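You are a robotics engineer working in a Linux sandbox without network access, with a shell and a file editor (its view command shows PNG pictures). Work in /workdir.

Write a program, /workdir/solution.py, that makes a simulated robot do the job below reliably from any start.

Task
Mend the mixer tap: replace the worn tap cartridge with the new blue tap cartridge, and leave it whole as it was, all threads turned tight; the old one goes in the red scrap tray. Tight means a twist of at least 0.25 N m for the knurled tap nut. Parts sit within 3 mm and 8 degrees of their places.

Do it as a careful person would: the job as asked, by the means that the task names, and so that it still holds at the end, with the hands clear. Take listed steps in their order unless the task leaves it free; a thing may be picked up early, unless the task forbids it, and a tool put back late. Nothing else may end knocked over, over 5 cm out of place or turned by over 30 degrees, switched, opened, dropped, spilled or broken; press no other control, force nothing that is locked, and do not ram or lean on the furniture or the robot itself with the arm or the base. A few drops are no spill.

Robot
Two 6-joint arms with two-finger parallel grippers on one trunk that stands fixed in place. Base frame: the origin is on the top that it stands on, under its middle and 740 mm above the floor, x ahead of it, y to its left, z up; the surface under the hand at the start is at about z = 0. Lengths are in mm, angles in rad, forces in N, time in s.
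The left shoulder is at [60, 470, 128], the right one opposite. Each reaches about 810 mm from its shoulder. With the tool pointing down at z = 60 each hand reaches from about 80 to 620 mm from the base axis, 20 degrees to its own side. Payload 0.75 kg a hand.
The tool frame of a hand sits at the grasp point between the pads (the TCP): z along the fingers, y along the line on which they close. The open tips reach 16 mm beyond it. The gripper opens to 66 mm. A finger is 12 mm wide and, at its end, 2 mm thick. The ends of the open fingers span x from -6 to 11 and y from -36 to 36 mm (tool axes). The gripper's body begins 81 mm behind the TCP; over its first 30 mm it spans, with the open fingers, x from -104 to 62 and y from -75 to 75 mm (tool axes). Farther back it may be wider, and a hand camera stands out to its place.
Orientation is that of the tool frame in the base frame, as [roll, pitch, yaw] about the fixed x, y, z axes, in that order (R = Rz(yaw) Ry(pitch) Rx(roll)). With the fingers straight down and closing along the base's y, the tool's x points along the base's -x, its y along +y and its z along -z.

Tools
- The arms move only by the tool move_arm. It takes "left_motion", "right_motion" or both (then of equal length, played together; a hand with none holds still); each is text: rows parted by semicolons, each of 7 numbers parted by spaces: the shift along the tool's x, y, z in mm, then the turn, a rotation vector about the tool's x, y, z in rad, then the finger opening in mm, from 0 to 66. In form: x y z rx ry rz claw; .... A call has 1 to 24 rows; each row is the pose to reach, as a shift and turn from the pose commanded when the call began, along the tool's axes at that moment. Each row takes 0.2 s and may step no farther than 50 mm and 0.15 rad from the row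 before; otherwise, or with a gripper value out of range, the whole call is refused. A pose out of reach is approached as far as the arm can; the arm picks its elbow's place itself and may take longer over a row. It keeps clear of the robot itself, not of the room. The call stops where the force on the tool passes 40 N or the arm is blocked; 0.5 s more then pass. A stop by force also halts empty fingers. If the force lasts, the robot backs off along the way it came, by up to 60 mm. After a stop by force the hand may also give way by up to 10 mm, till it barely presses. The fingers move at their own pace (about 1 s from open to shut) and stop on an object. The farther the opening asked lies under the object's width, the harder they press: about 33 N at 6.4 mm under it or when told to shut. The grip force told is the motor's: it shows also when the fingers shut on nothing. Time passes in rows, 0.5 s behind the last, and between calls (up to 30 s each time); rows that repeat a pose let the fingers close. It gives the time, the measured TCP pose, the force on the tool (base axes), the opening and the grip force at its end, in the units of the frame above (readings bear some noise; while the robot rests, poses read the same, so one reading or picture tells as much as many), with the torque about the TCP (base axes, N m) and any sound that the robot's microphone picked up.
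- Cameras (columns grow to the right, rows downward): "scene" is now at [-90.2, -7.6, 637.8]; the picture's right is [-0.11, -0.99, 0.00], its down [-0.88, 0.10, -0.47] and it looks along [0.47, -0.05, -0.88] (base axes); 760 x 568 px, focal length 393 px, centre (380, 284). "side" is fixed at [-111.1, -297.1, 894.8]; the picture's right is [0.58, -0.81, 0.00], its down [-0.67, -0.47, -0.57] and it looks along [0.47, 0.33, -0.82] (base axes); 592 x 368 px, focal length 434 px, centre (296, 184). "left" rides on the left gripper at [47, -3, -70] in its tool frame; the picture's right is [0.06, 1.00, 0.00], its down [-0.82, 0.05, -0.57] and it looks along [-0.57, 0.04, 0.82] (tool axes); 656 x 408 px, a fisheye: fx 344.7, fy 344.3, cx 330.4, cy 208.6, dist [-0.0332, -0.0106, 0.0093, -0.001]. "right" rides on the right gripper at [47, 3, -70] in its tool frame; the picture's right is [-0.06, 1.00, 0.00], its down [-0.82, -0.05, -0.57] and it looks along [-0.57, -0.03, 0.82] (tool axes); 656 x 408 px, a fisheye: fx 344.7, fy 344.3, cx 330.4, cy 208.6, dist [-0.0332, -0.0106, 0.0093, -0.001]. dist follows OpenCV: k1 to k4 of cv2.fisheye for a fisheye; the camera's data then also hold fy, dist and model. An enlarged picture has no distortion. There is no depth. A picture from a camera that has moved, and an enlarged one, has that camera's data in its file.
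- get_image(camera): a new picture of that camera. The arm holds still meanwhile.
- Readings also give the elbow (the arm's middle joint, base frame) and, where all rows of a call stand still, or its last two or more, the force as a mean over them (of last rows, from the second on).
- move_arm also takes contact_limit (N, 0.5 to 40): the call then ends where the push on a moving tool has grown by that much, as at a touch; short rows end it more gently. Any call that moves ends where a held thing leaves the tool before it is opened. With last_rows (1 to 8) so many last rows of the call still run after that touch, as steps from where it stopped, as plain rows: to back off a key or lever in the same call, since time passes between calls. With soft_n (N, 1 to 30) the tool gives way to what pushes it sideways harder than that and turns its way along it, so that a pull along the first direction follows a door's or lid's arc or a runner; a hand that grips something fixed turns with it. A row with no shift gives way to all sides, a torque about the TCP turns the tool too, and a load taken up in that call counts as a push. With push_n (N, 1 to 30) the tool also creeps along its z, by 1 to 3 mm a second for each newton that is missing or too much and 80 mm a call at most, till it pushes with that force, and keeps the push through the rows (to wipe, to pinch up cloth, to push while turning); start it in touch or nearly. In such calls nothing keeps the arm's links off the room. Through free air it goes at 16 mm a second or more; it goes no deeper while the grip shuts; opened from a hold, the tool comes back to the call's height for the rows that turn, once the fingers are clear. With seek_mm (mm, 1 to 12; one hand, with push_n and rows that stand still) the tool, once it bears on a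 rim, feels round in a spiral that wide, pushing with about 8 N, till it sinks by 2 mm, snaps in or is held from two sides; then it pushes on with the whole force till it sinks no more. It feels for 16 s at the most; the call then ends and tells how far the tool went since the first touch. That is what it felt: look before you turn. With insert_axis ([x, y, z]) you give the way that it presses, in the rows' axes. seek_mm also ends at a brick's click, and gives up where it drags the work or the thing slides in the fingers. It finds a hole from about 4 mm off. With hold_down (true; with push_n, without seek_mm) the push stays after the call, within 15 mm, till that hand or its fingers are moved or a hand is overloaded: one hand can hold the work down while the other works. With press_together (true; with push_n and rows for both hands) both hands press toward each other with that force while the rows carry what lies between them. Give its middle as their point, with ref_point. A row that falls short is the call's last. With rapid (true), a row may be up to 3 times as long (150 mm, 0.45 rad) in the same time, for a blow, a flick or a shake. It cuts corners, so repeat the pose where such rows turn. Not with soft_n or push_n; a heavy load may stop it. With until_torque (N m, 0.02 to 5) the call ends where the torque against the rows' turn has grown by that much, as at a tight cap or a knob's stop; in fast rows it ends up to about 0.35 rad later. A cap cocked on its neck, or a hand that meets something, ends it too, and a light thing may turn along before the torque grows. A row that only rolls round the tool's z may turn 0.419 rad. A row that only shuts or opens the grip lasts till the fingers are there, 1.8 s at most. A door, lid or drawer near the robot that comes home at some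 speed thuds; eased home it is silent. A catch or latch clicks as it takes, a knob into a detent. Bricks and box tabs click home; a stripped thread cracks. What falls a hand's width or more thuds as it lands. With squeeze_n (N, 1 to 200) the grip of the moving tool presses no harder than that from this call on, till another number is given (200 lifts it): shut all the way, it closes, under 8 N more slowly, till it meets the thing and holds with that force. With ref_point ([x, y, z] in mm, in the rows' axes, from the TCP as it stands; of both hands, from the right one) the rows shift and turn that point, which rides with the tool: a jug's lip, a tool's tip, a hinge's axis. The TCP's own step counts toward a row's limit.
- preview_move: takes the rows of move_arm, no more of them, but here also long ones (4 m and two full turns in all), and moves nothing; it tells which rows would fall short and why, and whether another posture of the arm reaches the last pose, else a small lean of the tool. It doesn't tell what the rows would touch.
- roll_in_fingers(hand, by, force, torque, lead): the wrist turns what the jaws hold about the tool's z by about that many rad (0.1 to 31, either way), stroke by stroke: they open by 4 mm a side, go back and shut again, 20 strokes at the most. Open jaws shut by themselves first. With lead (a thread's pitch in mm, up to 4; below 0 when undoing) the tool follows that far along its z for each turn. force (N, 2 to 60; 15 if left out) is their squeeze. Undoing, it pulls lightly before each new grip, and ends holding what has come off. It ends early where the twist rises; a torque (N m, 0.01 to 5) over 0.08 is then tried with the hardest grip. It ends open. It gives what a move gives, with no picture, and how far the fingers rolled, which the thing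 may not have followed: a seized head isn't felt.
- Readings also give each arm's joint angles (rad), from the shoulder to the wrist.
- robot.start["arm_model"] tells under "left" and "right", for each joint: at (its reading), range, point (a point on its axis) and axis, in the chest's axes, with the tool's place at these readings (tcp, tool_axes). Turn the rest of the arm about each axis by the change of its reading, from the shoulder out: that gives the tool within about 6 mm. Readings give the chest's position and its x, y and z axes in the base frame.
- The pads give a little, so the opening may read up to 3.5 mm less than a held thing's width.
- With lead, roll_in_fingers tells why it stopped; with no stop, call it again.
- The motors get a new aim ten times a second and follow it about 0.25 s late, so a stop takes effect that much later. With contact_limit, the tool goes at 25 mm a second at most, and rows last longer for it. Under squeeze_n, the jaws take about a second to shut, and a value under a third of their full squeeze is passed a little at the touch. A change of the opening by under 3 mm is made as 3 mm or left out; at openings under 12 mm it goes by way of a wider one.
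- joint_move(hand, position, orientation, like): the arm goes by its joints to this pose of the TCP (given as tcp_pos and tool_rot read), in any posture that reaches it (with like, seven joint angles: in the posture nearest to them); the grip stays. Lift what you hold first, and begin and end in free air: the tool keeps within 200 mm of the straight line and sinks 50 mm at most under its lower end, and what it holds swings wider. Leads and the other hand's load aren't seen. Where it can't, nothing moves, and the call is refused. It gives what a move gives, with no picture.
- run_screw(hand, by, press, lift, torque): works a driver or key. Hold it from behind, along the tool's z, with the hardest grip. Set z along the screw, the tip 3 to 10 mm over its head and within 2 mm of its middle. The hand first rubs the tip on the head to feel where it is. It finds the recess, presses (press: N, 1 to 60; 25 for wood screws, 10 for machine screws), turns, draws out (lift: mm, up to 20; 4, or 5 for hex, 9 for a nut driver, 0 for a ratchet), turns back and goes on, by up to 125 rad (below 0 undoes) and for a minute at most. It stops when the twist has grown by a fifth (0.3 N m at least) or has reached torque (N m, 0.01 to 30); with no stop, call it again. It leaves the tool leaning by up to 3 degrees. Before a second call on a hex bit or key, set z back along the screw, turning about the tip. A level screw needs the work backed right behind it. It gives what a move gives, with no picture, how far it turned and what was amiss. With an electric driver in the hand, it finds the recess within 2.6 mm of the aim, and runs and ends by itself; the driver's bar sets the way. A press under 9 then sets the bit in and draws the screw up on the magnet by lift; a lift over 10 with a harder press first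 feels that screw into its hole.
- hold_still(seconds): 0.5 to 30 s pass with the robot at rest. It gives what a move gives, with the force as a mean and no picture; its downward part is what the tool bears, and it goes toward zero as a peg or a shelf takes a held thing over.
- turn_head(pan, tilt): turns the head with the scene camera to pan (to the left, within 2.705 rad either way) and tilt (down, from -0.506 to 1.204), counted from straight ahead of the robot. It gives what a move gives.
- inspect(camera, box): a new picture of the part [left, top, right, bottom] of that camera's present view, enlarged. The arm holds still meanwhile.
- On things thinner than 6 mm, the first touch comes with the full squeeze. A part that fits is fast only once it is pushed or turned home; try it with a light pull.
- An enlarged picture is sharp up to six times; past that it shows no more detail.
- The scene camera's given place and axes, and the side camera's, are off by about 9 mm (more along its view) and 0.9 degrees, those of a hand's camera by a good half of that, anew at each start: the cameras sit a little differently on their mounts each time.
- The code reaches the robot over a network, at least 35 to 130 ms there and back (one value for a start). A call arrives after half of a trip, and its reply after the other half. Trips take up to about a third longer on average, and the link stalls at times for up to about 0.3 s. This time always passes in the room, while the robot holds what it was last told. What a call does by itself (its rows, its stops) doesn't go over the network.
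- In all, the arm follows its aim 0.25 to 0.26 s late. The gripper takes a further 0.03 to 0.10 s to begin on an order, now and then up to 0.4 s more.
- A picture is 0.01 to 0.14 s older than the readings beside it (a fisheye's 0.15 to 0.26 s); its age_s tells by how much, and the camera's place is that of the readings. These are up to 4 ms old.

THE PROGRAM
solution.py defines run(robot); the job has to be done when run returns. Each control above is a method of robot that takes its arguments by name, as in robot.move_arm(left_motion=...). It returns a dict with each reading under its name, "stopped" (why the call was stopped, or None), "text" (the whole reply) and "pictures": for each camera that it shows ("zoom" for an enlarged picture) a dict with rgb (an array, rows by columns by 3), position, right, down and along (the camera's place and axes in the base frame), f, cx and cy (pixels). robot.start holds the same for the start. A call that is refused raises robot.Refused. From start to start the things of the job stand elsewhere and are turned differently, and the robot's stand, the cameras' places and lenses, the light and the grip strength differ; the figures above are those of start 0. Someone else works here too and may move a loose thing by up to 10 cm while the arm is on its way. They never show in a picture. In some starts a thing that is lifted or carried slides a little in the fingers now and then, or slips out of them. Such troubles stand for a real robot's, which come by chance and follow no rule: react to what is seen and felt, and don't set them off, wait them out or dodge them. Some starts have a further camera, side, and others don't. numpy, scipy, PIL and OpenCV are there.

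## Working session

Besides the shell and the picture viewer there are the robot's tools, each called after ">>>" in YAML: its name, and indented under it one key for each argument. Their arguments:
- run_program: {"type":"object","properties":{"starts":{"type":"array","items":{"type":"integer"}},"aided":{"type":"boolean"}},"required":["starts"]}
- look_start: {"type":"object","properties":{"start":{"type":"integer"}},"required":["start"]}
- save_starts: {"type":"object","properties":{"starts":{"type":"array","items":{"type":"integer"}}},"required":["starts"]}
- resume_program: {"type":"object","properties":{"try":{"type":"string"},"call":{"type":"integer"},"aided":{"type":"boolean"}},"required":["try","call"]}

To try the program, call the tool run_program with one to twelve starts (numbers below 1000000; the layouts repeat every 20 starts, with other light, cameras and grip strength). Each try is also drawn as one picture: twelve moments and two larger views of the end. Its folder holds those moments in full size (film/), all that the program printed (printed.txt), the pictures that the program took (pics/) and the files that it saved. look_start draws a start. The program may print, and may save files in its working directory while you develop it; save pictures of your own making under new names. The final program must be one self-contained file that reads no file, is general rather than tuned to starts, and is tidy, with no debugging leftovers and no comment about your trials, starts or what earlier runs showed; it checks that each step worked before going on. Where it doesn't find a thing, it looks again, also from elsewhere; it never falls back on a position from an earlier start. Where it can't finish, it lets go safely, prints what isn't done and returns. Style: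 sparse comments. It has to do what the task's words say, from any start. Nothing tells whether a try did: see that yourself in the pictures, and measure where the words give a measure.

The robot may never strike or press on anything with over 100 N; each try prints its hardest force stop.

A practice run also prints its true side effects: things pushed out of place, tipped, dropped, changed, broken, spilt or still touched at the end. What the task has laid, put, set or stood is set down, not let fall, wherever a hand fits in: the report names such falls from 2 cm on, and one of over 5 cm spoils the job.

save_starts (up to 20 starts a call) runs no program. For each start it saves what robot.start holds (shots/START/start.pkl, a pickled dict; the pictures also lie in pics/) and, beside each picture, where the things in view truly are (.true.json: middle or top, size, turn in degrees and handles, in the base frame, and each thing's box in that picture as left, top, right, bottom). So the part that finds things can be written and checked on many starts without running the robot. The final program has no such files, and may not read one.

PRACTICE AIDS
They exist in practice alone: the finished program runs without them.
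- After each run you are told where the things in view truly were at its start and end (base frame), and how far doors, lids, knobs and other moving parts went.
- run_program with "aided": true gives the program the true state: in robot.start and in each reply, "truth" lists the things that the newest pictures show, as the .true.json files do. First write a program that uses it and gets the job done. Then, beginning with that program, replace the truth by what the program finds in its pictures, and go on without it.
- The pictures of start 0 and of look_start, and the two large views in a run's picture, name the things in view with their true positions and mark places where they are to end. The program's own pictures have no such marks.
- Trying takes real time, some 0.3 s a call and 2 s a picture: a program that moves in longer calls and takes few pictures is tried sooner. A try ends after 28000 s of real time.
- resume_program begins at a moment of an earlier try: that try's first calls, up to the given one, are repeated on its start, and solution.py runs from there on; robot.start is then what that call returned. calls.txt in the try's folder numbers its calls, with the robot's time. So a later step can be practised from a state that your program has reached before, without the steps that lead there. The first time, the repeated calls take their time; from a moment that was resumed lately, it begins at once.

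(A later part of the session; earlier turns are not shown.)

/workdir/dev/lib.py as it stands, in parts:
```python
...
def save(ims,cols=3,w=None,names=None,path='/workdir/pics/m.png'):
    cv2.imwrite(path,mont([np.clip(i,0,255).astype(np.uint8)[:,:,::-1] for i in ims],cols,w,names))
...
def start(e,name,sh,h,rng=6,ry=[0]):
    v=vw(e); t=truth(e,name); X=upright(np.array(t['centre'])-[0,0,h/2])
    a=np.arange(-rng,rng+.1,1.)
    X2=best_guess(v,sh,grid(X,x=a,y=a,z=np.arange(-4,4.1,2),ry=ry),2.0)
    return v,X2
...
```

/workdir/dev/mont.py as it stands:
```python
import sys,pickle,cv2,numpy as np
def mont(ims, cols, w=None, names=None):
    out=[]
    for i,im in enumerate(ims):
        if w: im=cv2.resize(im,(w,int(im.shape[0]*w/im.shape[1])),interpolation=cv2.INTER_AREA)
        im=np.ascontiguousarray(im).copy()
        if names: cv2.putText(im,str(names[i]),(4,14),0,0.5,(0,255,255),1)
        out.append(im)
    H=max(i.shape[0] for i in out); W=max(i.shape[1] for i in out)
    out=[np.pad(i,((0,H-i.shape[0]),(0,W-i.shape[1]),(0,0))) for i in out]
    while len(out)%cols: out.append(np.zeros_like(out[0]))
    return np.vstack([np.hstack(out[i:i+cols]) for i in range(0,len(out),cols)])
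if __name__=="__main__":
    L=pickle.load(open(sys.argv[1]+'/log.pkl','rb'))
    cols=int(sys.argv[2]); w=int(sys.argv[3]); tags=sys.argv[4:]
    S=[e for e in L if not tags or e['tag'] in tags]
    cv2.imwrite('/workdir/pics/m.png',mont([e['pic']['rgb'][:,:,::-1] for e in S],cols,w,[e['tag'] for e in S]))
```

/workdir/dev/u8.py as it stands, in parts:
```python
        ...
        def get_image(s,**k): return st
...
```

```bash
cd /workdir && sed -n '225,380p' runs/064_start365/calls.txt | cut -c1-200; ls runs/064_start365 runs/064_start365/pics | head -40
```

```text
225 283.7 s move_arm
226 283.8 s inspect
227 285.2 s move_arm
228 287.2 s move_arm
229 287.5 s preview_move
230 287.7 s preview_move
231 291.9 s move_arm
232 294.5 s move_arm
233 295.4 s move_arm
234 295.5 s inspect
235 297.5 s move_arm
236 298.3 s move_arm
237 299.1 s move_arm
238 299.2 s inspect
239 300.5 s move_arm
240 301.6 s move_arm
241 302.4 s move_arm
242 303.2 s move_arm
243 303.3 s inspect
244 304.6 s move_arm
245 306.6 s move_arm
246 311.9 s move_arm
247 313.0 s turn_head
248 314.1 s hold_still
249 314.2 s get_image
250 314.4 s inspect
251 318.0 s inspect
252 320.8 s inspect
253 324.3 s inspect
254 327.8 s inspect
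255 331.1 s inspect
256 335.4 s turn_head
257 336.6 s hold_still
258 336.7 s get_image
259 337.0 s preview_move
260 337.1 s preview_move
261 341.4 s move_arm
262 345.4 s move_arm
263 346.2 s move_arm
264 346.4 s inspect
265 347.8 s move_arm
266 348.6 s move_arm
267 349.5 s move_arm
268 350.3 s move_arm
269 350.4 s inspect
270 351.7 s move_arm
271 352.5 s move_arm
272 353.4 s move_arm
273 354.2 s move_arm
274 355.0 s move_arm
275 355.8 s move_arm
276 356.9 s move_arm
277 358.9 s move_arm
278 363.1 s move_arm
279 367.4 s move_arm
280 368.5 s turn_head
281 369.6 s hold_still
282 369.7 s get_image
283 369.9 s inspect
284 372.7 s inspect
285 376.1 s inspect
286 379.4 s inspect
287 382.7 s inspect
288 386.1 s inspect
289 390.3 s turn_head
290 391.5 s hold_still
291 391.6 s get_image
292 391.9 s preview_move
293 392.1 s preview_move
294 395.7 s move_arm
295 396.6 s move_arm
296 396.7 s inspect
297 398.1 s move_arm
298 400.2 s move_arm
299 400.5 s preview_move
300 400.6 s preview_move
301 405.6 s move_arm
302 406.5 s move_arm
303 406.6 s inspect
304 408.2 s move_arm
305 409.0 s move_arm
306 409.8 s move_arm
307 409.9 s inspect
308 412.0 s move_arm
309 412.8 s move_arm
310 413.7 s move_arm
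311 414.5 s move_arm
312 415.3 s move_arm
313 415.4 s inspect
314 417.1 s move_arm
315 419.5 s move_arm
316 419.6 s inspect
317 419.9 s get_image
318 422.9 s move_arm
319 425.1 s move_arm
320 427.3 s move_arm
321 429.6 s move_arm
322 429.7 s get_image
323 431.8 s move_arm
324 434.0 s move_arm
325 435.9 s move_arm
326 438.1 s move_arm
327 438.2 s get_image
328 440.3 s move_arm
329 442.4 s move_arm
330 444.2 s move_arm
331 446.4 s move_arm
332 446.5 s get_image
333 448.4 s move_arm
334 450.5 s move_arm
335 452.1 s move_arm
336 454.0 s move_arm
337 454.1 s get_image
338 456.0 s move_arm
339 457.8 s move_arm
340 459.3 s move_arm
341 460.7 s move_arm
342 460.8 s get_image
343 462.5 s move_arm
344 464.0 s move_arm
345 465.4 s move_arm
346 466.9 s move_arm
347 467.0 s get_image
348 468.7 s move_arm
349 469.9 s move_arm
350 471.3 s move_arm
351 472.8 s move_arm
352 472.9 s get_image
353 474.6 s move_arm
354 476.0 s move_arm
355 477.5 s move_arm
356 478.7 s move_arm
357 483.6 s move_arm
runs/064_start365:
calls.txt
film
film.png
pics
printed.txt
solution.py

runs/064_start365/pics:
000_left.json
000_left.png
000_right.json
000_right.png
000_scene.json
000_scene.png
000_side.json
000_side.png
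002_zoom.json
002_zoom.png
004_zoom.json
004_zoom.png
008_scene.json
008_scene.png
009_zoom.json
009_zoom.png
011_zoom.json
011_zoom.png
016_scene.json
016_scene.png
019_scene.json
019_scene.png
022_scene.json
022_scene.png
025_scene.json
025_scene.png
028_scene.json
028_scene.png
029_zoom.json
029_zoom.png
033_scene.json
```

```bash
cd /workdir && cat > solution.py <<'EOF'
def run(robot):
    print(robot.start["text"])
    r = robot.get_image(camera="scene")
    r = robot.get_image(camera="right")
EOF
sed -n '/PUT ON blue/,/PUT ON nut/p' runs/065_start365/log.txt | cut -c1-200 | sed -n '70,150p'
```

```text
   on table blue cartridge [127.0 -125.3 -3.3 | -1.7 1.4 -133.6] 0.83 TRUE c=124 -115 40 foot=0 yaw=-133 tilt=0
  #270 t=363.1 r 3 [-0.5   1.2  29.37  0.04 -0.05  0.05 30.  ]  p=[105.8, -111.2, 103.8] w=30.1 g=0.0 F=[-0.4, 0.5, 2.5] T=[-0.15, 0.0, -0.08] 
  #271 t=363.9 r 1 [-1.36  0.31  7.77  0.   -0.    0.   30.  ]  p=[108.3, -115.3, 96.2] w=30.1 g=0.1 F=[-0.5, 1.4, 1.9] T=[-0.1, 0.07, -0.03] 
  #272 t=364.7 r 1 [-1.45  1.17  2.79  0.    0.    0.   30.  ]  p=[110.9, -116.9, 94.1] w=30.1 g=0.1 F=[0.1, 3.0, 1.5] T=[-0.21, 0.02, -0.09] 
  #273 t=365.5 r 1 [-0.13  0.32  1.47  0.    0.01 -0.   30.  ]  p=[112.3, -116.8, 93.3] w=30.1 g=0.0 F=[-0.5, 1.7, 1.8] T=[-0.18, -0.09, -0.04] 
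  #274 pic {'camera': 'right', 'box': [110, 0, 550, 240]}
   on table blue cartridge [127.2 -125.0 -3.0 | -1.8 1.4 -134.4] 0.79 TRUE c=124 -115 40 foot=0 yaw=-133 tilt=0
  #275 t=367.0 r 2 [-0.43  0.4  18.53  0.    0.    0.02 30.  ]  p=[119.0, -124.6, 77.4] w=30.1 g=0.0 F=[-0.5, 1.8, 1.1] T=[-0.17, 0.05, -0.07] 
  #276 t=367.8 r 1 [-0.34  0.42  6.57 -0.   -0.    0.01 30.  ]  p=[120.7, -127.3, 71.8] w=30.1 g=0.1 F=[0.2, 1.6, 2.0] T=[-0.19, 0.02, -0.08] 
  #277 t=368.6 r 1 [-0.72  0.91  4.13  0.   -0.   -0.   30.  ]  p=[123.1, -128.9, 68.5] w=30.1 g=0.1 F=[-0.5, 2.0, 2.6] T=[-0.14, -0.01, -0.05] 
  #278 t=369.4 r 1 [-0.18  0.12  1.89  0.   -0.   -0.   30.  ]  p=[123.8, -129.1, 67.7] w=30.1 g=0.0 F=[-1.1, 2.2, 2.0] T=[-0.15, 0.01, -0.05] 
  #279 pic {'camera': 'right', 'box': [110, 0, 550, 240]}
   on table blue cartridge [126.8 -124.7 -2.2 | -1.8 1.4 -134.8] 0.83 TRUE c=124 -115 40 foot=0 yaw=-133 tilt=0
  #280 t=371.2 r 2 [0. 0. 0. 0. 0. 0. 0.]  p=[124.1, -129.9, 66.7] w=7.1 g=28.0 F=[-1.0, 3.0, 3.9] T=[-0.12, 0.1, -0.07] 
  #281 t=373.6 r 9 [  5.99  16.56 -38.95  -0.     0.    -0.01   0.  ]  p=[123.3, -103.5, 91.5] w=7.1 g=27.7 F=[0.3, -2.8, -2.4] T=[0.15, -0.03, 0.05] 
  #282 pic {'camera': 'right', 'box': [110, 0, 550, 240]}
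   in hand blue cartridge [-37.7 -0.4 12.0 | 30.0 0.2 -90.6] 0.68 at [-122.1 49.3 22.6 | -1.6 2.3 -135.5] TRUE c=-124 60 65 foot=25 yaw=-133 tilt=1 [0.68]
  #283 pic {'camera': 'scene'}
   spot [-12.0 -148.0 0.0 | 0.0 0.0 0.0] 269.3771784000602
  #284 t=378.6 r 18 [ 20.55 -95.78 -40.82  -0.82   0.22  -1.52   0.  ]  p=[26.0, -131.8, 117.3] w=7.1 g=27.4 F=[-2.5, 5.5, -0.4] T=[-0.12, -0.07, -0.05] 
  #285 t=380.8 r 8 [37.07 16.87 14.18 -0.25 -0.15 -0.58  0.  ]  p=[-8.8, -141.5, 99.8] w=7.1 g=27.4 F=[0.1, 0.4, 1.9] T=[-0.16, -0.05, -0.07] 
  #286 pic {'camera': 'right', 'box': [110, 0, 550, 240]}
   in hand blue cartridge [-37.6 -0.1 11.8 | 29.9 -0.1 -91.6] 0.78 at [-258.6 5.8 28.0 | 0.1 -0.7 -0.9] TRUE c=-267 16 74 foot=34 yaw=2 tilt=1 [0.78]
  #287 t=382.2 r 2 [14.28 -1.12  3.03 -0.    0.01 -0.01  0.  ]  p=[-7.6, -151.9, 86.6] w=7.1 g=28.0 F=[-2.2, 3.4, 1.2] T=[-0.12, -0.04, -0.05] 
  #288 t=383.0 r 1 [-1.4   1.5   4.19 -0.    0.   -0.    0.  ]  p=[-8.8, -151.6, 84.5] w=7.1 g=28.2 F=[0.8, -2.4, 0.9] T=[-0.14, -0.03, -0.05] 
  #289 t=383.8 r 1 [-2.52  0.12  6.21  0.   -0.    0.    0.  ]  p=[-10.1, -148.7, 78.2] w=7.1 g=28.3 F=[1.6, -3.8, -0.7] T=[-0.17, -0.04, -0.1] 
  #290 t=384.6 r 1 [-3.46 -1.22  2.27 -0.   -0.01  0.01  0.  ]  p=[-7.6, -144.7, 78.1] w=7.1 g=27.4 F=[0.8, -4.0, 0.0] T=[-0.15, -0.1, 0.0] 
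  #291 t=386.2 r 5 [0. 0. 0. 0. 0. 0. 0.] {'push_n': 4, 'insert_axis': array([ 0.5 , -0.11,  0.86])} p=[-8.9, -138.9, 74.0] w=7.1 g=28.3 F=[-1.0, 0.6, 2.1] T=[-0.18, -0.05, -0.11] 
  #292 t=387.9 r 5 [0. 0. 0. 0. 0. 0. 0.] {'push_n': 4, 'insert_axis': array([ 0.51, -0.11,  0.85])} p=[-8.7, -137.9, 66.5] w=7.1 g=27.4 F=[-0.4, -0.3, 7.7] T=[-0.32, -0.09, -0.05] 
  #293 t=389.5 r 5 [0. 0. 0. 0. 0. 0. 0.] {'push_n': 4, 'insert_axis': array([ 0.52, -0.11,  0.85])} p=[-8.7, -137.8, 66.5] w=7.0 g=27.7 F=[-0.4, 1.1, 4.3] T=[0.05, 0.0, 0.05] 
   down [-14.2 -139.9 -5.6 | 0.8 -1.2 0.6] TRUE c=-23 -130 40 foot=0 yaw=4 tilt=1
  #294 t=390.9 r 2 [ 0.  0.  0.  0.  0.  0. 30.]  p=[-7.5, -138.1, 66.2] w=30.0 g=0.1 F=[0.3, 0.3, 1.3] T=[0.08, 0.09, 0.0] 
  #295 t=392.9 r 7 [  1.19   3.37 -47.47  -0.01   0.    -0.01  30.  ]  p=[-10.0, -164.0, 102.7] w=30.0 g=0.1 F=[-2.0, 4.6, -2.2] T=[0.15, 0.04, 0.07] 
  #296 pic {'right_motion': '-40.2369 8.5286 -57.6908 0.0433 0.1035 0.3136 30.0000; -41.3181 8.9624 -49.9532 0.1175 0.1958 0.6334 30.0000; -42.6819 9.3531 -42.2717 0.2097 0.2806 0.9467 30.0000; -44.27
  #297 pic {'right_motion': '-9.1227 2.4521 -6.5926 0.0646 0.0937 0.3309 30.0000; -18.8294 4.8078 -13.2962 0.1394 0.1821 0.6545 30.0000; -28.9968 6.9756 -20.0778 0.2269 0.2670 0.9670 30.0000; -39.5006
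   grasp right [0.0 0.0 0.0 | 0.0 0.0 0.0] 0 0 30
  #298 t=397.6 r 18 [-45.82 -11.74 -17.11   0.18   0.69   1.63  30.  ]  p=[5.7, -139.1, 139.2] w=30.0 g=0.1 F=[-0.3, -5.3, -1.1] T=[0.12, -0.11, -0.01] 
  #299 t=398.4 r 1 [ 0.21  3.42 -0.95 -0.01 -0.    0.01 30.  ]  p=[6.2, -137.4, 140.3] w=30.0 g=0.0 F=[0.7, -5.2, -0.9] T=[-0.12, 0.06, 0.08] 
  #300 pic {'camera': 'right', 'box': [110, 0, 550, 240]}
   on table blue cartridge [-17.7 -139.3 -1.2 | -0.3 0.6 3.9] 0.75 TRUE c=-23 -130 40 foot=0 yaw=4 tilt=0
lug [0.94 0.03 0.02 0.03]
  #301 t=400.5 r 5 [12.9  -0.84 32.8   0.02 -0.36 -0.06 30.  ]  p=[-17.7, -135.6, 115.6] w=30.0 g=0.0 F=[0.1, -4.5, -0.1] T=[-0.04, 0.05, -0.04] 
  #302 t=401.3 r 1 [ 0.39 -0.78  7.36  0.   -0.   -0.   30.  ]  p=[-19.3, -132.5, 111.7] w=30.0 g=0.0 F=[0.6, -0.4, 2.9] T=[-0.15, 0.01, -0.02] 
  #303 t=402.2 r 1 [-1.35 -3.87  7.38  0.01  0.    0.   30.  ]  p=[-19.6, -135.4, 105.6] w=30.0 g=0.1 F=[-0.1, -0.8, 2.2] T=[-0.11, 0.0, 0.0] 
  #304 t=403.0 r 1 [-1.39 -1.    3.23  0.01 -0.    0.01 30.  ]  p=[-18.6, -136.7, 102.2] w=30.0 g=0.0 F=[-0.7, 1.9, 3.7] T=[-0.18, -0.05, 0.0] 
  #305 pic {'camera': 'right', 'box': [110, 0, 550, 240]}
   on table blue cartridge [-15.3 -141.4 -4.3 | -1.2 0.8 3.1] 0.73 TRUE c=-23 -130 40 foot=0 yaw=4 tilt=0
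  #306 t=404.4 r 2 [-2.65 -1.43 19.37  0.   -0.02  0.02 30.  ]  p=[-15.5, -138.2, 83.4] w=30.0 g=0.0 F=[0.3, 0.3, 2.4] T=[-0.14, 0.0, -0.01] 
  #307 t=405.2 r 1 [ 0.83 -0.3   7.68 -0.   -0.   -0.   30.  ]  p=[-16.7, -138.2, 74.7] w=30.0 g=0.0 F=[-0.8, 1.1, 3.5] T=[-0.19, 0.01, -0.04] 
  #308 t=406.0 r 1 [-0.3  -0.41  2.93 -0.   -0.    0.   30.  ]  p=[-16.2, -138.8, 71.8] w=30.0 g=0.1 F=[-1.1, 0.7, 2.6] T=[-0.19, 0.0, -0.01] 
  #309 t=406.9 r 1 [ 0.21  0.1   2.05  0.   -0.   -0.   30.  ]  p=[-16.4, -138.9, 70.1] w=30.0 g=0.0 F=[0.0, 0.1, 3.2] T=[-0.17, 0.0, -0.01] 
  #310 pic {'camera': 'right', 'box': [110, 0, 550, 240]}
   on table blue cartridge [-15.0 -141.2 -4.3 | -1.4 0.8 2.8] 0.73 TRUE c=-23 -130 40 foot=0 yaw=4 tilt=0
  #311 t=408.6 r 2 [0. 0. 0. 0. 0. 0. 0.]  p=[-16.2, -138.9, 69.7] w=7.0 g=28.3 F=[-0.6, 1.2, 6.9] T=[-0.23, 0.02, 0.02] 
  #312 t=410.4 r 6 [  1.35  -0.89 -29.99   0.     0.    -0.01   0.  ]  p=[-15.7, -144.9, 87.6] w=7.0 g=27.6 F=[0.2, 0.2, -4.2] T=[0.21, 0.04, -0.01] 
  #313 pic {'camera': 'right', 'box': [110, 0, 550, 240]}
   in hand blue cartridge [-0.0 0.0 -0.7 | -0.1 -0.0 -0.4] 0.67 at [-260.1 0.2 13.9 | -1.9 2.2 2.6] TRUE c=-268 13 58 foot=17 yaw=4 tilt=1 [0.67]
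  #314 t=414.4 r 15 [-260.     -0.4  -144.09   -0.08    0.03    0.02    0.  ]  p=[245.0, -151.8, 229.5] w=7.0 g=28.1 F=[-2.6, -5.0, -3.5] T=[0.09, -0.09, -0.04] 
  #315 pic {'camera': 'right', 'box': [110, 0, 550, 240]}
   sight jump [0.01 0.15 0.25]
   in hand blue cartridge [-0.2 0.1 -2.1 | 0.6 -0.1 -0.3] 0.69 at [-3.3 1.0 154.2 | 1.4 -0.9 0.3] TRUE c=-5 0 196 foot=156 yaw=1 tilt=2 [0.69]
  #316 t=415.6 r 1 [-1.64 -0.19  5.35  0.02 -0.02  0.01  0.  ]  p=[248.3, -151.6, 227.7] w=7.0 g=28.3 F=[-1.0, -1.8, 0.0] T=[-0.12, 0.14, 0.05] 
  #317 t=416.4 r 1 [ 1.57 -0.74  7.76  0.01 -0.01 -0.    0.  ]  p=[246.4, -150.1, 221.6] w=7.0 g=27.3 F=[2.2, 1.8, 2.3] T=[-0.11, 0.12, 0.01] 
  #318 t=417.2 r 1 [-0.23 -1.87  3.5   0.    0.   -0.    0.  ]  p=[246.4, -150.7, 219.1] w=7.0 g=27.7 F=[-0.1, 0.3, 1.4] T=[0.02, -0.05, -0.02] 
  #319 t=418.1 r 1 [-0.15 -1.27  2.04 -0.    0.    0.01  0.  ]  p=[245.5, -152.3, 213.9] w=7.0 g=27.9 F=[1.8, 2.6, 2.2] T=[-0.19, 0.03, 0.02] 
  #320 t=418.9 r 1 [-0.71  0.49 -3.13 -0.01 -0.    0.    0.  ]  p=[245.5, -152.3, 213.8] w=7.0 g=28.4 F=[0.5, -0.2, -1.5] T=[0.15, -0.15, 0.03] 
  #321 t=419.7 r 1 [-0.7   0.49 -3.23 -0.01 -0.    0.    0.  ]  p=[246.0, -152.8, 214.8] w=7.0 g=27.9 F=[-2.5, -2.3, -3.7] T=[0.14, -0.12, 0.01] 
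  #322 t=420.5 r 1 [-0.35  0.9   1.77 -0.01 -0.01 -0.    0.  ]  p=[247.6, -151.2, 214.8] w=7.0 g=27.9 F=[1.2, 1.6, 0.5] T=[-0.13, 0.15, 0.02] 
  #323 t=421.4 r 1 [ 1.01 -0.89  3.78  0.    0.   -0.    0.  ]  p=[247.5, -150.7, 212.4] w=7.0 g=28.3 F=[3.7, 3.8, 2.0] T=[-0.12, 0.12, 0.02] 
  #324 t=422.2 r 1 [ 0.95 -1.33  2.34  0.01  0.   -0.    0.  ]  p=[247.6, -151.4, 211.6] w=7.0 g=28.0 F=[1.0, 2.9, 1.4] T=[0.15, -0.02, -0.02] 
  #325 t=423.0 r 1 [ 1.14 -0.64  1.61  0.    0.   -0.    0.  ]  p=[245.3, -152.9, 208.1] w=7.0 g=28.3 F=[2.0, 4.9, 2.2] T=[-0.17, 0.06, -0.02] 
  #326 t=423.8 r 1 [-1.    1.08 -0.03 -0.01 -0.    0.    0.  ]  p=[245.3, -152.2, 207.9] w=7.0 g=27.6 F=[1.8, 1.8, 0.7] T=[-0.16, 0.08, 0.01] 
  #327 t=424.6 r 1 [-1.07  0.37 -0.02 -0.   -0.    0.    0.  ]  p=[245.7, -151.7, 207.9] w=7.0 g=28.1 F=[1.6, 3.5, 1.2] T=[-0.14, 0.1, 0.0] 
  #328 pic {'camera': 'right', 'box': [110, 0, 550, 240]}
   sight jump [-0.35 -0.03  0.19]
   in hand blue cartridge [-0.2 0.1 -1.9 | 0.5 -0.2 -0.3] 0.65 at [-0.8 0.4 133.3 | -0.1 -0.2 0.2] TRUE c=-4 1 175 foot=135 yaw=1 tilt=0 [0.65]
  #329 t=425.8 r 1 [-0.99 -0.24  2.28  0.    0.    0.    0.  ]  p=[246.4, -151.2, 207.8] w=7.0 g=28.5 F=[1.7, 3.0, 2.1] T=[-0.13, 0.11, 0.02] 
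  #330 t=426.7 r 1 [-0.33 -0.76  2.16  0.01  0.    0.01  0.  ]  p=[246.7, -151.3, 207.7] w=7.0 g=28.1 F=[0.1, 0.2, 0.2] T=[0.06, -0.1, 0.01] 
  #331 t=427.5 r 1 [-0.05 -0.67  2.05  0.01  0.    0.    0.  ]  p=[246.4, -152.8, 204.9] w=7.0 g=28.0 F=[2.0, 2.4, 2.3] T=[-0.2, 0.01, 0.02] 
  #332 t=428.3 r 1 [-0.16  0.9   0.03  0.   -0.   -0.    0.  ]  p=[246.4, -152.8, 204.7] w=7.0 g=28.0 F=[0.3, 0.6, 1.4] T=[-0.16, 0.04, 0.0] 
  #333 t=429.1 r 1 [-0.18  0.89  0.03  0.   -0.   -0.    0.  ]  p=[246.4, -152.8, 204.6] w=7.0 g=28.5 F=[-1.0, -1.0, 1.0] T=[-0.17, 0.03, 0.02] 
```

>>> resume_program:
  try: "064_start365"
  call: 318
  aided: true

```text
start 365: the program ran to its end; ended at 423 s after 2 calls; force stops 0; side effects: bt cartridge is still touched; picture: runs/066_start365/film.png
truly, at the start (base frame, mm): blue tap cartridge middle [127.0, -115.0, 40.0], turned 137.0 degrees; chrome dome middle [250.0, -150.0, 131.0], turned -90.0 degrees; mixer lever middle [215.0, -150.0, 178.0], turned -90.0 degrees; red scrap tray top [220.0, 180.0, 4.0], turned -90.0 degrees; mixer tap leaflet middle [474.0, -280.0, 133.0], turned -100.0 degrees; red scrap tray middle [220.0, 180.0, 13.0], turned -90.0 degrees
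truly, at the end (base frame, mm): blue tap cartridge middle [92.0, -105.0, 152.0], turned 172.0 degrees; knurled tap nut middle [141.0, -13.0, 14.0], turned -157.0 degrees; hot limit ring middle [69.0, -151.0, 5.0], turned -89.0 degrees; chrome dome middle [214.0, -296.0, 31.0], turned -89.0 degrees; mixer lever middle [60.0, -219.0, 7.0], turned -89.0 degrees; worn tap cartridge middle [213.0, 197.0, 44.0], turned -90.0 degrees; red scrap tray top [220.0, 180.0, 4.0], turned -90.0 degrees; red scrap tray middle [220.0, 180.0, 13.0], turned -90.0 degrees; mixer tap leaflet middle [474.0, -280.0, 133.0], turned -100.0 degrees
time: 422.9
left_tcp_pos: [282.1, 413.8, 302.3]
left_tool_rot: [-3.126, 0.03, 3.124]
left_wrist_force: [0.2, 0.6, -0.2]
left_wrist_torque: [-0.01, 0.0, 0.01]
left_grip_width: 30.0
left_grip_force: 0.0
left_joint angles: [0.239, -0.419, 0.0, 1.735, 0.01, 1.794, 0.223]
left_elbow: [-6.0, 486.0, 426.1]
right_tcp_pos: [83.5, -108.7, 145.0]
right_tool_rot: [-3.133, -0.452, -1.031]
right_wrist_force: [0.4, 8.5, -0.1]
right_wrist_torque: [-0.04, 0.18, -0.32]
right_grip_width: 29.8
right_grip_force: 27.1
right_joint angles: [1.623, 0.298, 0.0, 1.518, -0.216, 1.724, -0.48]
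right_elbow: [52.1, -325.1, 397.0]
right hand out of reach, approached as far as the arm can: row 10 (row 10: the arm would meet the robot's body; short by 8.0 mm and 0.087 rad)
right joints allow a turn about the tool's z of: [3.491, 0.0]
chest position: [0.2, 0.0, 128.1]
chest axes: [[1.0, 0.0, 0.0], [0.0, 1.0, 0.0], [0.0, 0.0, 1.0]]
head pan, tilt: [-0.251, 1.1]
```

```bash
cd /workdir && ls runs/065_start385/pics | sed -n 1,400p | grep -E '^2[34]' ; cat src/d_shape.py | sed -n 60,152p; python - <<'EOF'
from PIL import Image
import glob
fs=[f'runs/065_start385/pics/{n}_zoom.png' for n in (224,231,238,242)]
import os
print([os.path.exists(f) for f in fs])
ims=[Image.open(f) for f in fs if os.path.exists(f)]
if ims:
    w,h=ims[0].size
    s=Image.new('RGB',(2*w,2*h))
    for i,im in enumerate(ims): s.paste(im,((i%2)*w,(i//2)*h))
    s.thumbnail((1500,1000)); s.save('/tmp/a.png')
EOF
```

```text
232_zoom.json
232_zoom.png
234_zoom.json
234_zoom.png
237_zoom.json
237_zoom.png
246_zoom.json
246_zoom.png
        rays = lines[:, None, :3] + unit(eye - lines[:, None, :3]) * np.arange(0.4, 100, 0.8)[:, None]
        lines = lines[~self.contains(rays).any(1)]
        across = unit(lines[:, :3] - eye) @ np.linalg.svd(eye[None])[2][1:].T * norm(eye)
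        lines = lines[np.sort(np.unique(np.round(across / 1.8), axis=0, return_index=True)[1])]
        return apply(self.frame, lines[:, :3]), lines[:, 3:] @ self.frame[:3, :3].T


def crossings(view, T, P, D):
    uv = view.pix(apply(T, P))
    d = view.pix(apply(T, P + 0.2 * D)) - uv
    return uv, np.stack([d[:, 1], -d[:, 0]], 1) / np.maximum(norm(d, axis=1, keepdims=True), 1e-6)


def slope(image, uv, n, step):
    return norm(sample(image, uv + step * n) - sample(image, uv - step * n), axis=-1)


def best_guess(view, shape, guesses, blur):
    """Of poses that differ little, the one whose edges fall best on the picture's, and its score."""
    guesses = inv(view.T) @ np.array(guesses)
    P, D = shape.edges(inv(guesses[len(guesses) // 2])[:3, 3])
    P, D = P[::1 + len(P) // 150], D[::1 + len(P) // 150]
    image, scores = cv2.GaussianBlur(view.log, (0, 0), blur), []
    for batch in np.array_split(guesses, 1 + len(guesses) // 1000):
        R, t = batch[:, :3, :3].transpose(0, 2, 1), batch[:, None, :3, 3]
        uv, ahead = view.pix(P @ R + t), view.pix((P + 0.2 * D) @ R + t)
        d = unit(ahead - uv + 1e-9)
        across, along = (np.minimum(slope(image, uv, n, blur), 0.3) for n in (d[..., ::-1] * [1, -1], d))
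        scores += list(((across - along) * view.shows(uv) * sample(view.fresh, uv)).mean(1))
    return view.T @ guesses[np.argmax(scores)], max(scores)


def fit_shape(view, shape, guess, prior, spread, reaches=(5, 3, 2, 1.5)):
    """Refines a pose on the picture's edges. spread: how far it may differ from the prior, in its own axes."""
    X = guess
    for reach in reaches:
        T = inv(view.T) @ X
        P, D = shape.edges(inv(T)[:3, 3])
        uv, n = crossings(view, T, P, D)
        steps = np.arange(-reach - 1.5, reach + 1.6, 0.5)
        v = profiles(view.log, uv, n, steps)
        rise = norm(v[:, 4:] - v[:, :-4], axis=-1)
        before, here, after = rise[:, :-2], rise[:, 1:-1], rise[:, 2:]
        merit = (here >= before) * (here > after) * np.minimum(here, 0.4) * np.exp(-(steps[3:-3] / reach) ** 2)
        i, k = np.arange(len(P)), merit.argmax(1)
        part = (after - before)[i, k] / np.maximum(2 * here - before - after, 1e-6)[i, k]
        seen = uv + (steps[3:-3][k] + 0.25 * np.clip(part, -1, 1))[:, None] * n
        shown = view.shows(uv, 5)
        ok = shown & (merit[i, k] > 0) & (here[i, k] > 0.09) & (sample(view.fresh, uv[None])[0] > 0.5)

        def residuals(x):
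            E = inv(prior) @ X @ nudge(x)
            off = np.r_[E[:3, 3], rotvec(E[:3, :3])] / spread
            return np.r_[((view.pix(apply(T @ nudge(x), P)) - seen) * n).sum(1)[ok], off * (1 + abs(off))]

        fit = solve(residuals, soft=0.5)
        X = X @ nudge(fit.x)
    return X, (abs(fit.fun[:-6]) < 0.8).sum() / max(shown.sum(), 40)


def around(T, centre, span, step):
    ranges = [np.linspace(-a, a, 2 * int(round(a / b)) + 1) * (a >= b / 2) for a, b in zip(span, step)]
    grid = np.stack(np.meshgrid(*ranges), -1).reshape(-1, 6)
    E = np.tile(np.eye(4), (len(grid), 1, 1))
    E[:, :3, :3] = turn(grid[:, 3:])
    E[:, :3, 3] = grid[:, :3] + centre - E[:, :3, :3] @ centre
    return T @ E


def scan(view, shape, X, span, size, limit=np.inf):
    step = np.array([1, 1, 1, 1 / shape.size, 1 / shape.size, 1 / shape.radius])
    scale = view.f / norm(apply(X, shape.middle) - view.T[:3, 3])
    poses = around(X, shape.middle, np.minimum(span, limit * step), size * step)
    return best_guess(view, shape, poses, max(1.0, 0.45 * size * scale))


def best(fits):
    return max(fits, key=lambda fit: fit[1])


def fit_part(view, shape, colour, guess, span, spread):
    """A part's pose within span of the guess and how well it fits, from 0 to 1."""
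    spread, rough = np.array(spread, float), scan(view, shape, guess, span, 3.5)[0]
    starts = [guess] + [scan(view, shape, X, span, 1.2, 3.5)[0] for X in (guess, rough)]
    X, quality = best(fit_shape(view, shape, X, guess, spread) for X in starts)
    if span[5]:
        turned = best_guess(view, shape, [X @ spin(a) for a in np.linspace(-0.4, 0.4, 41)], 1.5)[0]
        X, quality = best([(X, quality), fit_shape(view, shape, turned, guess, spread, (2, 1.5))])
    inside = view.covered(apply(X, shape.points))
    least = 0.03 if colour == "grey" else 0.15  # chrome mostly mirrors what is round it
    return X, quality * (inside.any() and view.mask(colour)[inside].mean() > least)


[True, False, False, False]
```

```bash
cd /workdir && ls runs/065_start385/pics | grep -E '^2[0-9][0-9].*png' | tr '\n' ' '; sed -n '224,250p' runs/065_start385/calls.txt; python - <<'EOF'
from PIL import Image
import os
fs=[f'runs/065_start385/pics/{n}_zoom.png' for n in (232,234,237,246)]
ims=[Image.open(f) for f in fs if os.path.exists(f)]
w,h=ims[0].size
s=Image.new('RGB',(2*w,2*h))
for i,im in enumerate(ims): s.paste(im,((i%2)*w,(i//2)*h))
s.thumbnail((1500,1000)); s.save('/tmp/a.png')
EOF
cat dev/lib.py dev/z1.py
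```

```text
201_zoom.png 203_scene.png 205_zoom.png 218_zoom.png 224_zoom.png 229_zoom.png 232_zoom.png 234_zoom.png 237_zoom.png 246_zoom.png 253_zoom.png 261_zoom.png 268_zoom.png 272_zoom.png 280_scene.png 281_zoom.png 282_zoom.png 283_zoom.png 284_zoom.png 285_zoom.png 286_zoom.png 290_scene.png 296_zoom.png 224 268.4 s inspect
225 269.8 s move_arm
226 271.9 s move_arm
227 272.1 s preview_move
228 272.2 s preview_move
229 276.4 s move_arm
230 278.9 s move_arm
231 279.0 s inspect
232 280.9 s move_arm
233 281.7 s move_arm
234 282.5 s move_arm
235 283.2 s move_arm
236 284.0 s move_arm
237 284.8 s move_arm
238 284.8 s inspect
239 286.1 s move_arm
240 286.8 s move_arm
241 287.6 s move_arm
242 287.6 s inspect
243 288.9 s move_arm
244 290.8 s move_arm
245 295.0 s move_arm
246 296.8 s move_arm
247 297.8 s turn_head
248 298.9 s hold_still
249 298.9 s get_image
250 299.1 s inspect
import sys,pickle,glob,json,time
exec("".join(open(f).read() for f in sorted(glob.glob('/workdir/src/[a-y]_*.py'))))
np.set_printoptions(precision=2, suppress=True, linewidth=220)
sys.path.insert(0,'/workdir/dev')
from mont import mont
def load(run):
    return {e['n']:e for e in pickle.load(open(glob.glob(f'/workdir/runs/{run}*')[0]+'/log.pkl','rb'))}
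def truth(e,name):
    for t in e['truth'] or []:
        if name in t['name'] and 'centre' in t: return t
def save(ims,cols=3,w=None,names=None,path='/workdir/pics/m.png'):
    cv2.imwrite(path,mont([np.clip(i,0,255).astype(np.uint8)[:,:,::-1] for i in ims],cols,w,names))
def dots(im,uv,col=(0,255,255),r=1):
    for p in np.reshape(uv,(-1,2)):
        if np.isfinite(p).all() and abs(p).max()<5000: cv2.circle(im,(int(p[0]*16),int(p[1]*16)),int(r*16),col,-1,cv2.LINE_AA,4)
import itertools
def grid(T,**ax):
    keys='x y z rx ry rz'.split(); out=[]
    for c in itertools.product(*[ax.get(k,[0]) for k in keys]): out.append(T@nudge(np.array(c,float)))
    return out
def vw(e):
    v=View(e['pic']); 
    if e['cam']!='scene': v.T=e['T']@e['mount']
    return v
def draw(v,shape,X,zoom=1):
    im=v.rgb.astype(np.uint8).copy(); P,D=shape.edges((inv(X)@v.T)[:3,3]); uv=v.project(apply(X,P))
    c=(uv.min(0)+uv.max(0))/2; h=max(uv.max(0)-uv.min(0))/2*1.15; s=328/h
    im=cv2.warpAffine(im,np.array([[s,0,328-s*c[0]],[0,s,328-s*c[1]]]),(656,656),flags=cv2.INTER_CUBIC)
    dots(im,(uv-c)*s+328,(0,255,255),1.2); return im
def measure(build,p0,items,free,rounds=4,spread=np.array([9,9,9,.02,.02,.02])):
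    p=dict(p0); Xs=[X for v,X in items]
    for it in range(rounds):
        sh=build(**p); obs=[]
        for i,(v,X0) in enumerate(items):
            Xs[i],q=fit_shape(v,sh,Xs[i],X0,spread,reaches=(4,2.5) if it<2 else (2.5,2)); obs.append((fit_shape.last,q))
        # sensitivities of the edge points by nearest correspondence
        rows=[];rhs=[]
        shs={k:build(**{**p,k:p[k]+0.02}) for k in free}
        for i,(v,X0) in enumerate(items):
            (P,seen,n,res),q=obs[i]; T=inv(v.T)@Xs[i]
            idx=np.array([np.argmin(norm(sh.lines[:,:3]-a,axis=1)) for a in P]); on=norm(sh.lines[idx,:3]-P,axis=1)<1e-6
            f=lambda Q,T=T:((v.pix(apply(T,Q))-seen)*n).sum(1)
            r0=f(P); J=np.zeros((len(P),len(free)+6*len(items)))
            for j,k in enumerate(free):
                if len(shs[k].lines)==len(sh.lines): J[:,j]=(f(P+shs[k].lines[idx,:3]-sh.lines[idx,:3])-r0)/0.02
            for j in range(6): J[:,len(free)+6*i+j]=(f(P,T@nudge(np.eye(6)[j]*1e-4))-r0)/1e-4
            w=on/np.sqrt(1+(r0/1.0)**2)
            rows.append(J*w[:,None]); rhs.append(-r0*w)
            Jp=np.zeros((6,J.shape[1])); Jp[:,len(free)+6*i:len(free)+6*i+6]=np.diag(1/spread); rows.append(Jp); E=inv(X0)@Xs[i]; rhs.append(-np.r_[E[:3,3],rotvec(E[:3,:3])]/spread)
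        rows.append(np.eye(len(free),rows[0].shape[1])); rhs.append(np.zeros(len(free)))
        d=np.linalg.lstsq(np.vstack(rows),np.concatenate(rhs),rcond=None)[0]
        for j,k in enumerate(free): p[k]+=d[j]
        for i in range(len(items)): Xs[i]=Xs[i]@nudge(d[len(free)+6*i:][:6])
    print({k:round(float(x),2) for k,x in p.items()},[round(o[1],2) for o in obs])
    return build(**p),Xs
def start(e,name,sh,h,rng=6,ry=[0]):
    v=vw(e); t=truth(e,name); X=upright(np.array(t['centre'])-[0,0,h/2])
    a=np.arange(-rng,rng+.1,1.)
    X2=best_guess(v,sh,grid(X,x=a,y=a,z=np.arange(-4,4.1,2),ry=ry),2.0)
    return v,X2
tap=upright([350,-150,0])
def seen(e,sp=False):
    v=View(e['pic']); g=fit_board(v,inv(tap)@e['T']@e['mount'],8,sp)
    if g is None: return None
    v.T=g[0]; return v
def shot(s):
    st=pickle.load(open(f'/workdir/shots/{s}/start.pkl','rb'))
    T={}
    for f in glob.glob(f'/workdir/shots/{s}/pics/*.true.json'):
        tr=json.load(open(f)); tr=tr if isinstance(tr,list) else tr['things']
        for t in tr:
            if 'centre' in t: T[t['name']]=t
    return st,T
def classes(v):
    im=np.zeros_like(v.rgb)
    for k,c in dict(mat=(0,110,0),red=(255,0,0),blue=(0,0,255),brass=(255,255,0),wood=(170,100,40),grey=(200,200,200)).items(): im[v.mask(k)>0]=c
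    return im

def rec(run):
    out=[]
    with open(glob.glob(f'/workdir/runs/{run}*')[0]+'/record.pkl','rb') as f:
        while True:
            try: out.append(pickle.load(f))
            except (EOFError,pickle.UnpicklingError): return out
def rv(e):
    p=e['reply']['pictures']; v=View(p.get('zoom') or p['scene'])
    if e['kw'].get('camera') not in ('scene',None): v.T=e['T']@e['mount']
    return v
exec(open('/workdir/dev/lib.py').read())
say=lambda *a:None
import re
class Fake:
    Refused=RuntimeError
def setup(run):
    d=glob.glob(f'/workdir/runs/{run}*')[0]; R=[]
    with open(d+'/record.pkl','rb') as h:
        for i in range(32): R.append(pickle.load(h))
    f=Fake(); f.start=R[0]; job=Job(f); job.tap=R[31]['tap']; job.tray=job.tap@shift(-30,330,0)
    vs=[View(e['reply']['pictures']['scene']) for e in R[1:] if e['name']=='get_image'][2:5]
    job.leaflet=np.min([from_leaflet(v) for v in vs],0)
    L=open(d+'/log.txt').read()
    spots={}
    for name in ('lever','dome','ring','nut'):
        m=re.search(f'TAKE OFF {name}.*?   down \\[(\\S+) (\\S+)',L,re.S); spots[name]=upright([float(m[1]),float(m[2]),0])
    m=re.search(r'search blue cartridge.* 0\.[6-9]\d 0\.\d\d \[(\S+) (\S+)',L); spots['blue cartridge']=upright([float(m[1]),float(m[2]),0])
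    return job,spots
def has(job,part):
    return any(next(job.ways(part,part.spot,part.side,job.arms,t),None) is not None for t in (False,True))
if __name__=='__main__':
  rng=np.random.default_rng(0); tot=collections.Counter()
  for run in ['057_start%d'%s for s in (146,148,150,151,153,154,156,158)]:
    job,spots=setup(run); P={p.name:p for p in job.parts}
    for name,present in (('blue cartridge',('lever','dome','ring','nut')),('nut',('lever','dome','ring')),('ring',('lever','dome')),('dome',('lever',))):
        part=P[name]
        for p in job.parts: p.spot=None
        for n in present: P[n].lay(spots[n],0)
        job.stack=[]
        k=0
        while k<8:
            t=rng.random(); c=spots[name][:3,3]*t+job.tap[:3,3]*(1-t)+rng.normal(size=3)*[30,30,0]
            side=1 if name.endswith('cartridge') else int(rng.choice([0,1] if name=='ring' else [0,1,2]))
            X=upright(c*[1,1,0],rng.uniform(-3.14,3.14)); sh=part.sides[side]; X=X@pose(p=-(sh.points.min(0)+sh.points.max(0))/2*[1,1,0])
            lv={job.level(q) for q in apply(X,sh.points[::20])}
            if len(lv)>1: continue
            X[2,3]=lv.pop(); pts=apply(X,sh.points)
            if min(from_box(pts+UP,*b).min() for b in job.boxes(part)[1:])<0.5: continue
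            k+=1; part.lay(X,side); tot[name,'n']+=1
            if not has(job,part):
                tot[name,'none']+=1; near=sorted(present,key=lambda n:from_box(pts,P[n].spot,P[n].sides[0].points.min(0),P[n].sides[0].points.max(0)).min())
                fixed=0
                for j,n in enumerate(near[:2]):
                    P[n].spot=None
                    if has(job,part): fixed=j+1; break
                for n in present: P[n].lay(spots[n],0)
                tot[name,'fixed',fixed]+=1
                print(run[-3:],name,side,apply(inv(job.tap),c).round(),'fixed by',near[:fixed],flush=True)
  print(sorted(tot.items(),key=str))
```

```bash
cd /workdir && python - <<'EOF'
from PIL import Image
fs=[f'runs/065_start385/pics/{n}_zoom.png' for n in (253,261,268,272)]
ims=[Image.open(f) for f in fs]
w,h=ims[0].size
s=Image.new('RGB',(2*w,2*h))
for i,im in enumerate(ims): s.paste(im,((i%2)*w,(i//2)*h))
s.thumbnail((1500,1000)); s.save('/tmp/a.png')
EOF
```

```text
(no output)
```

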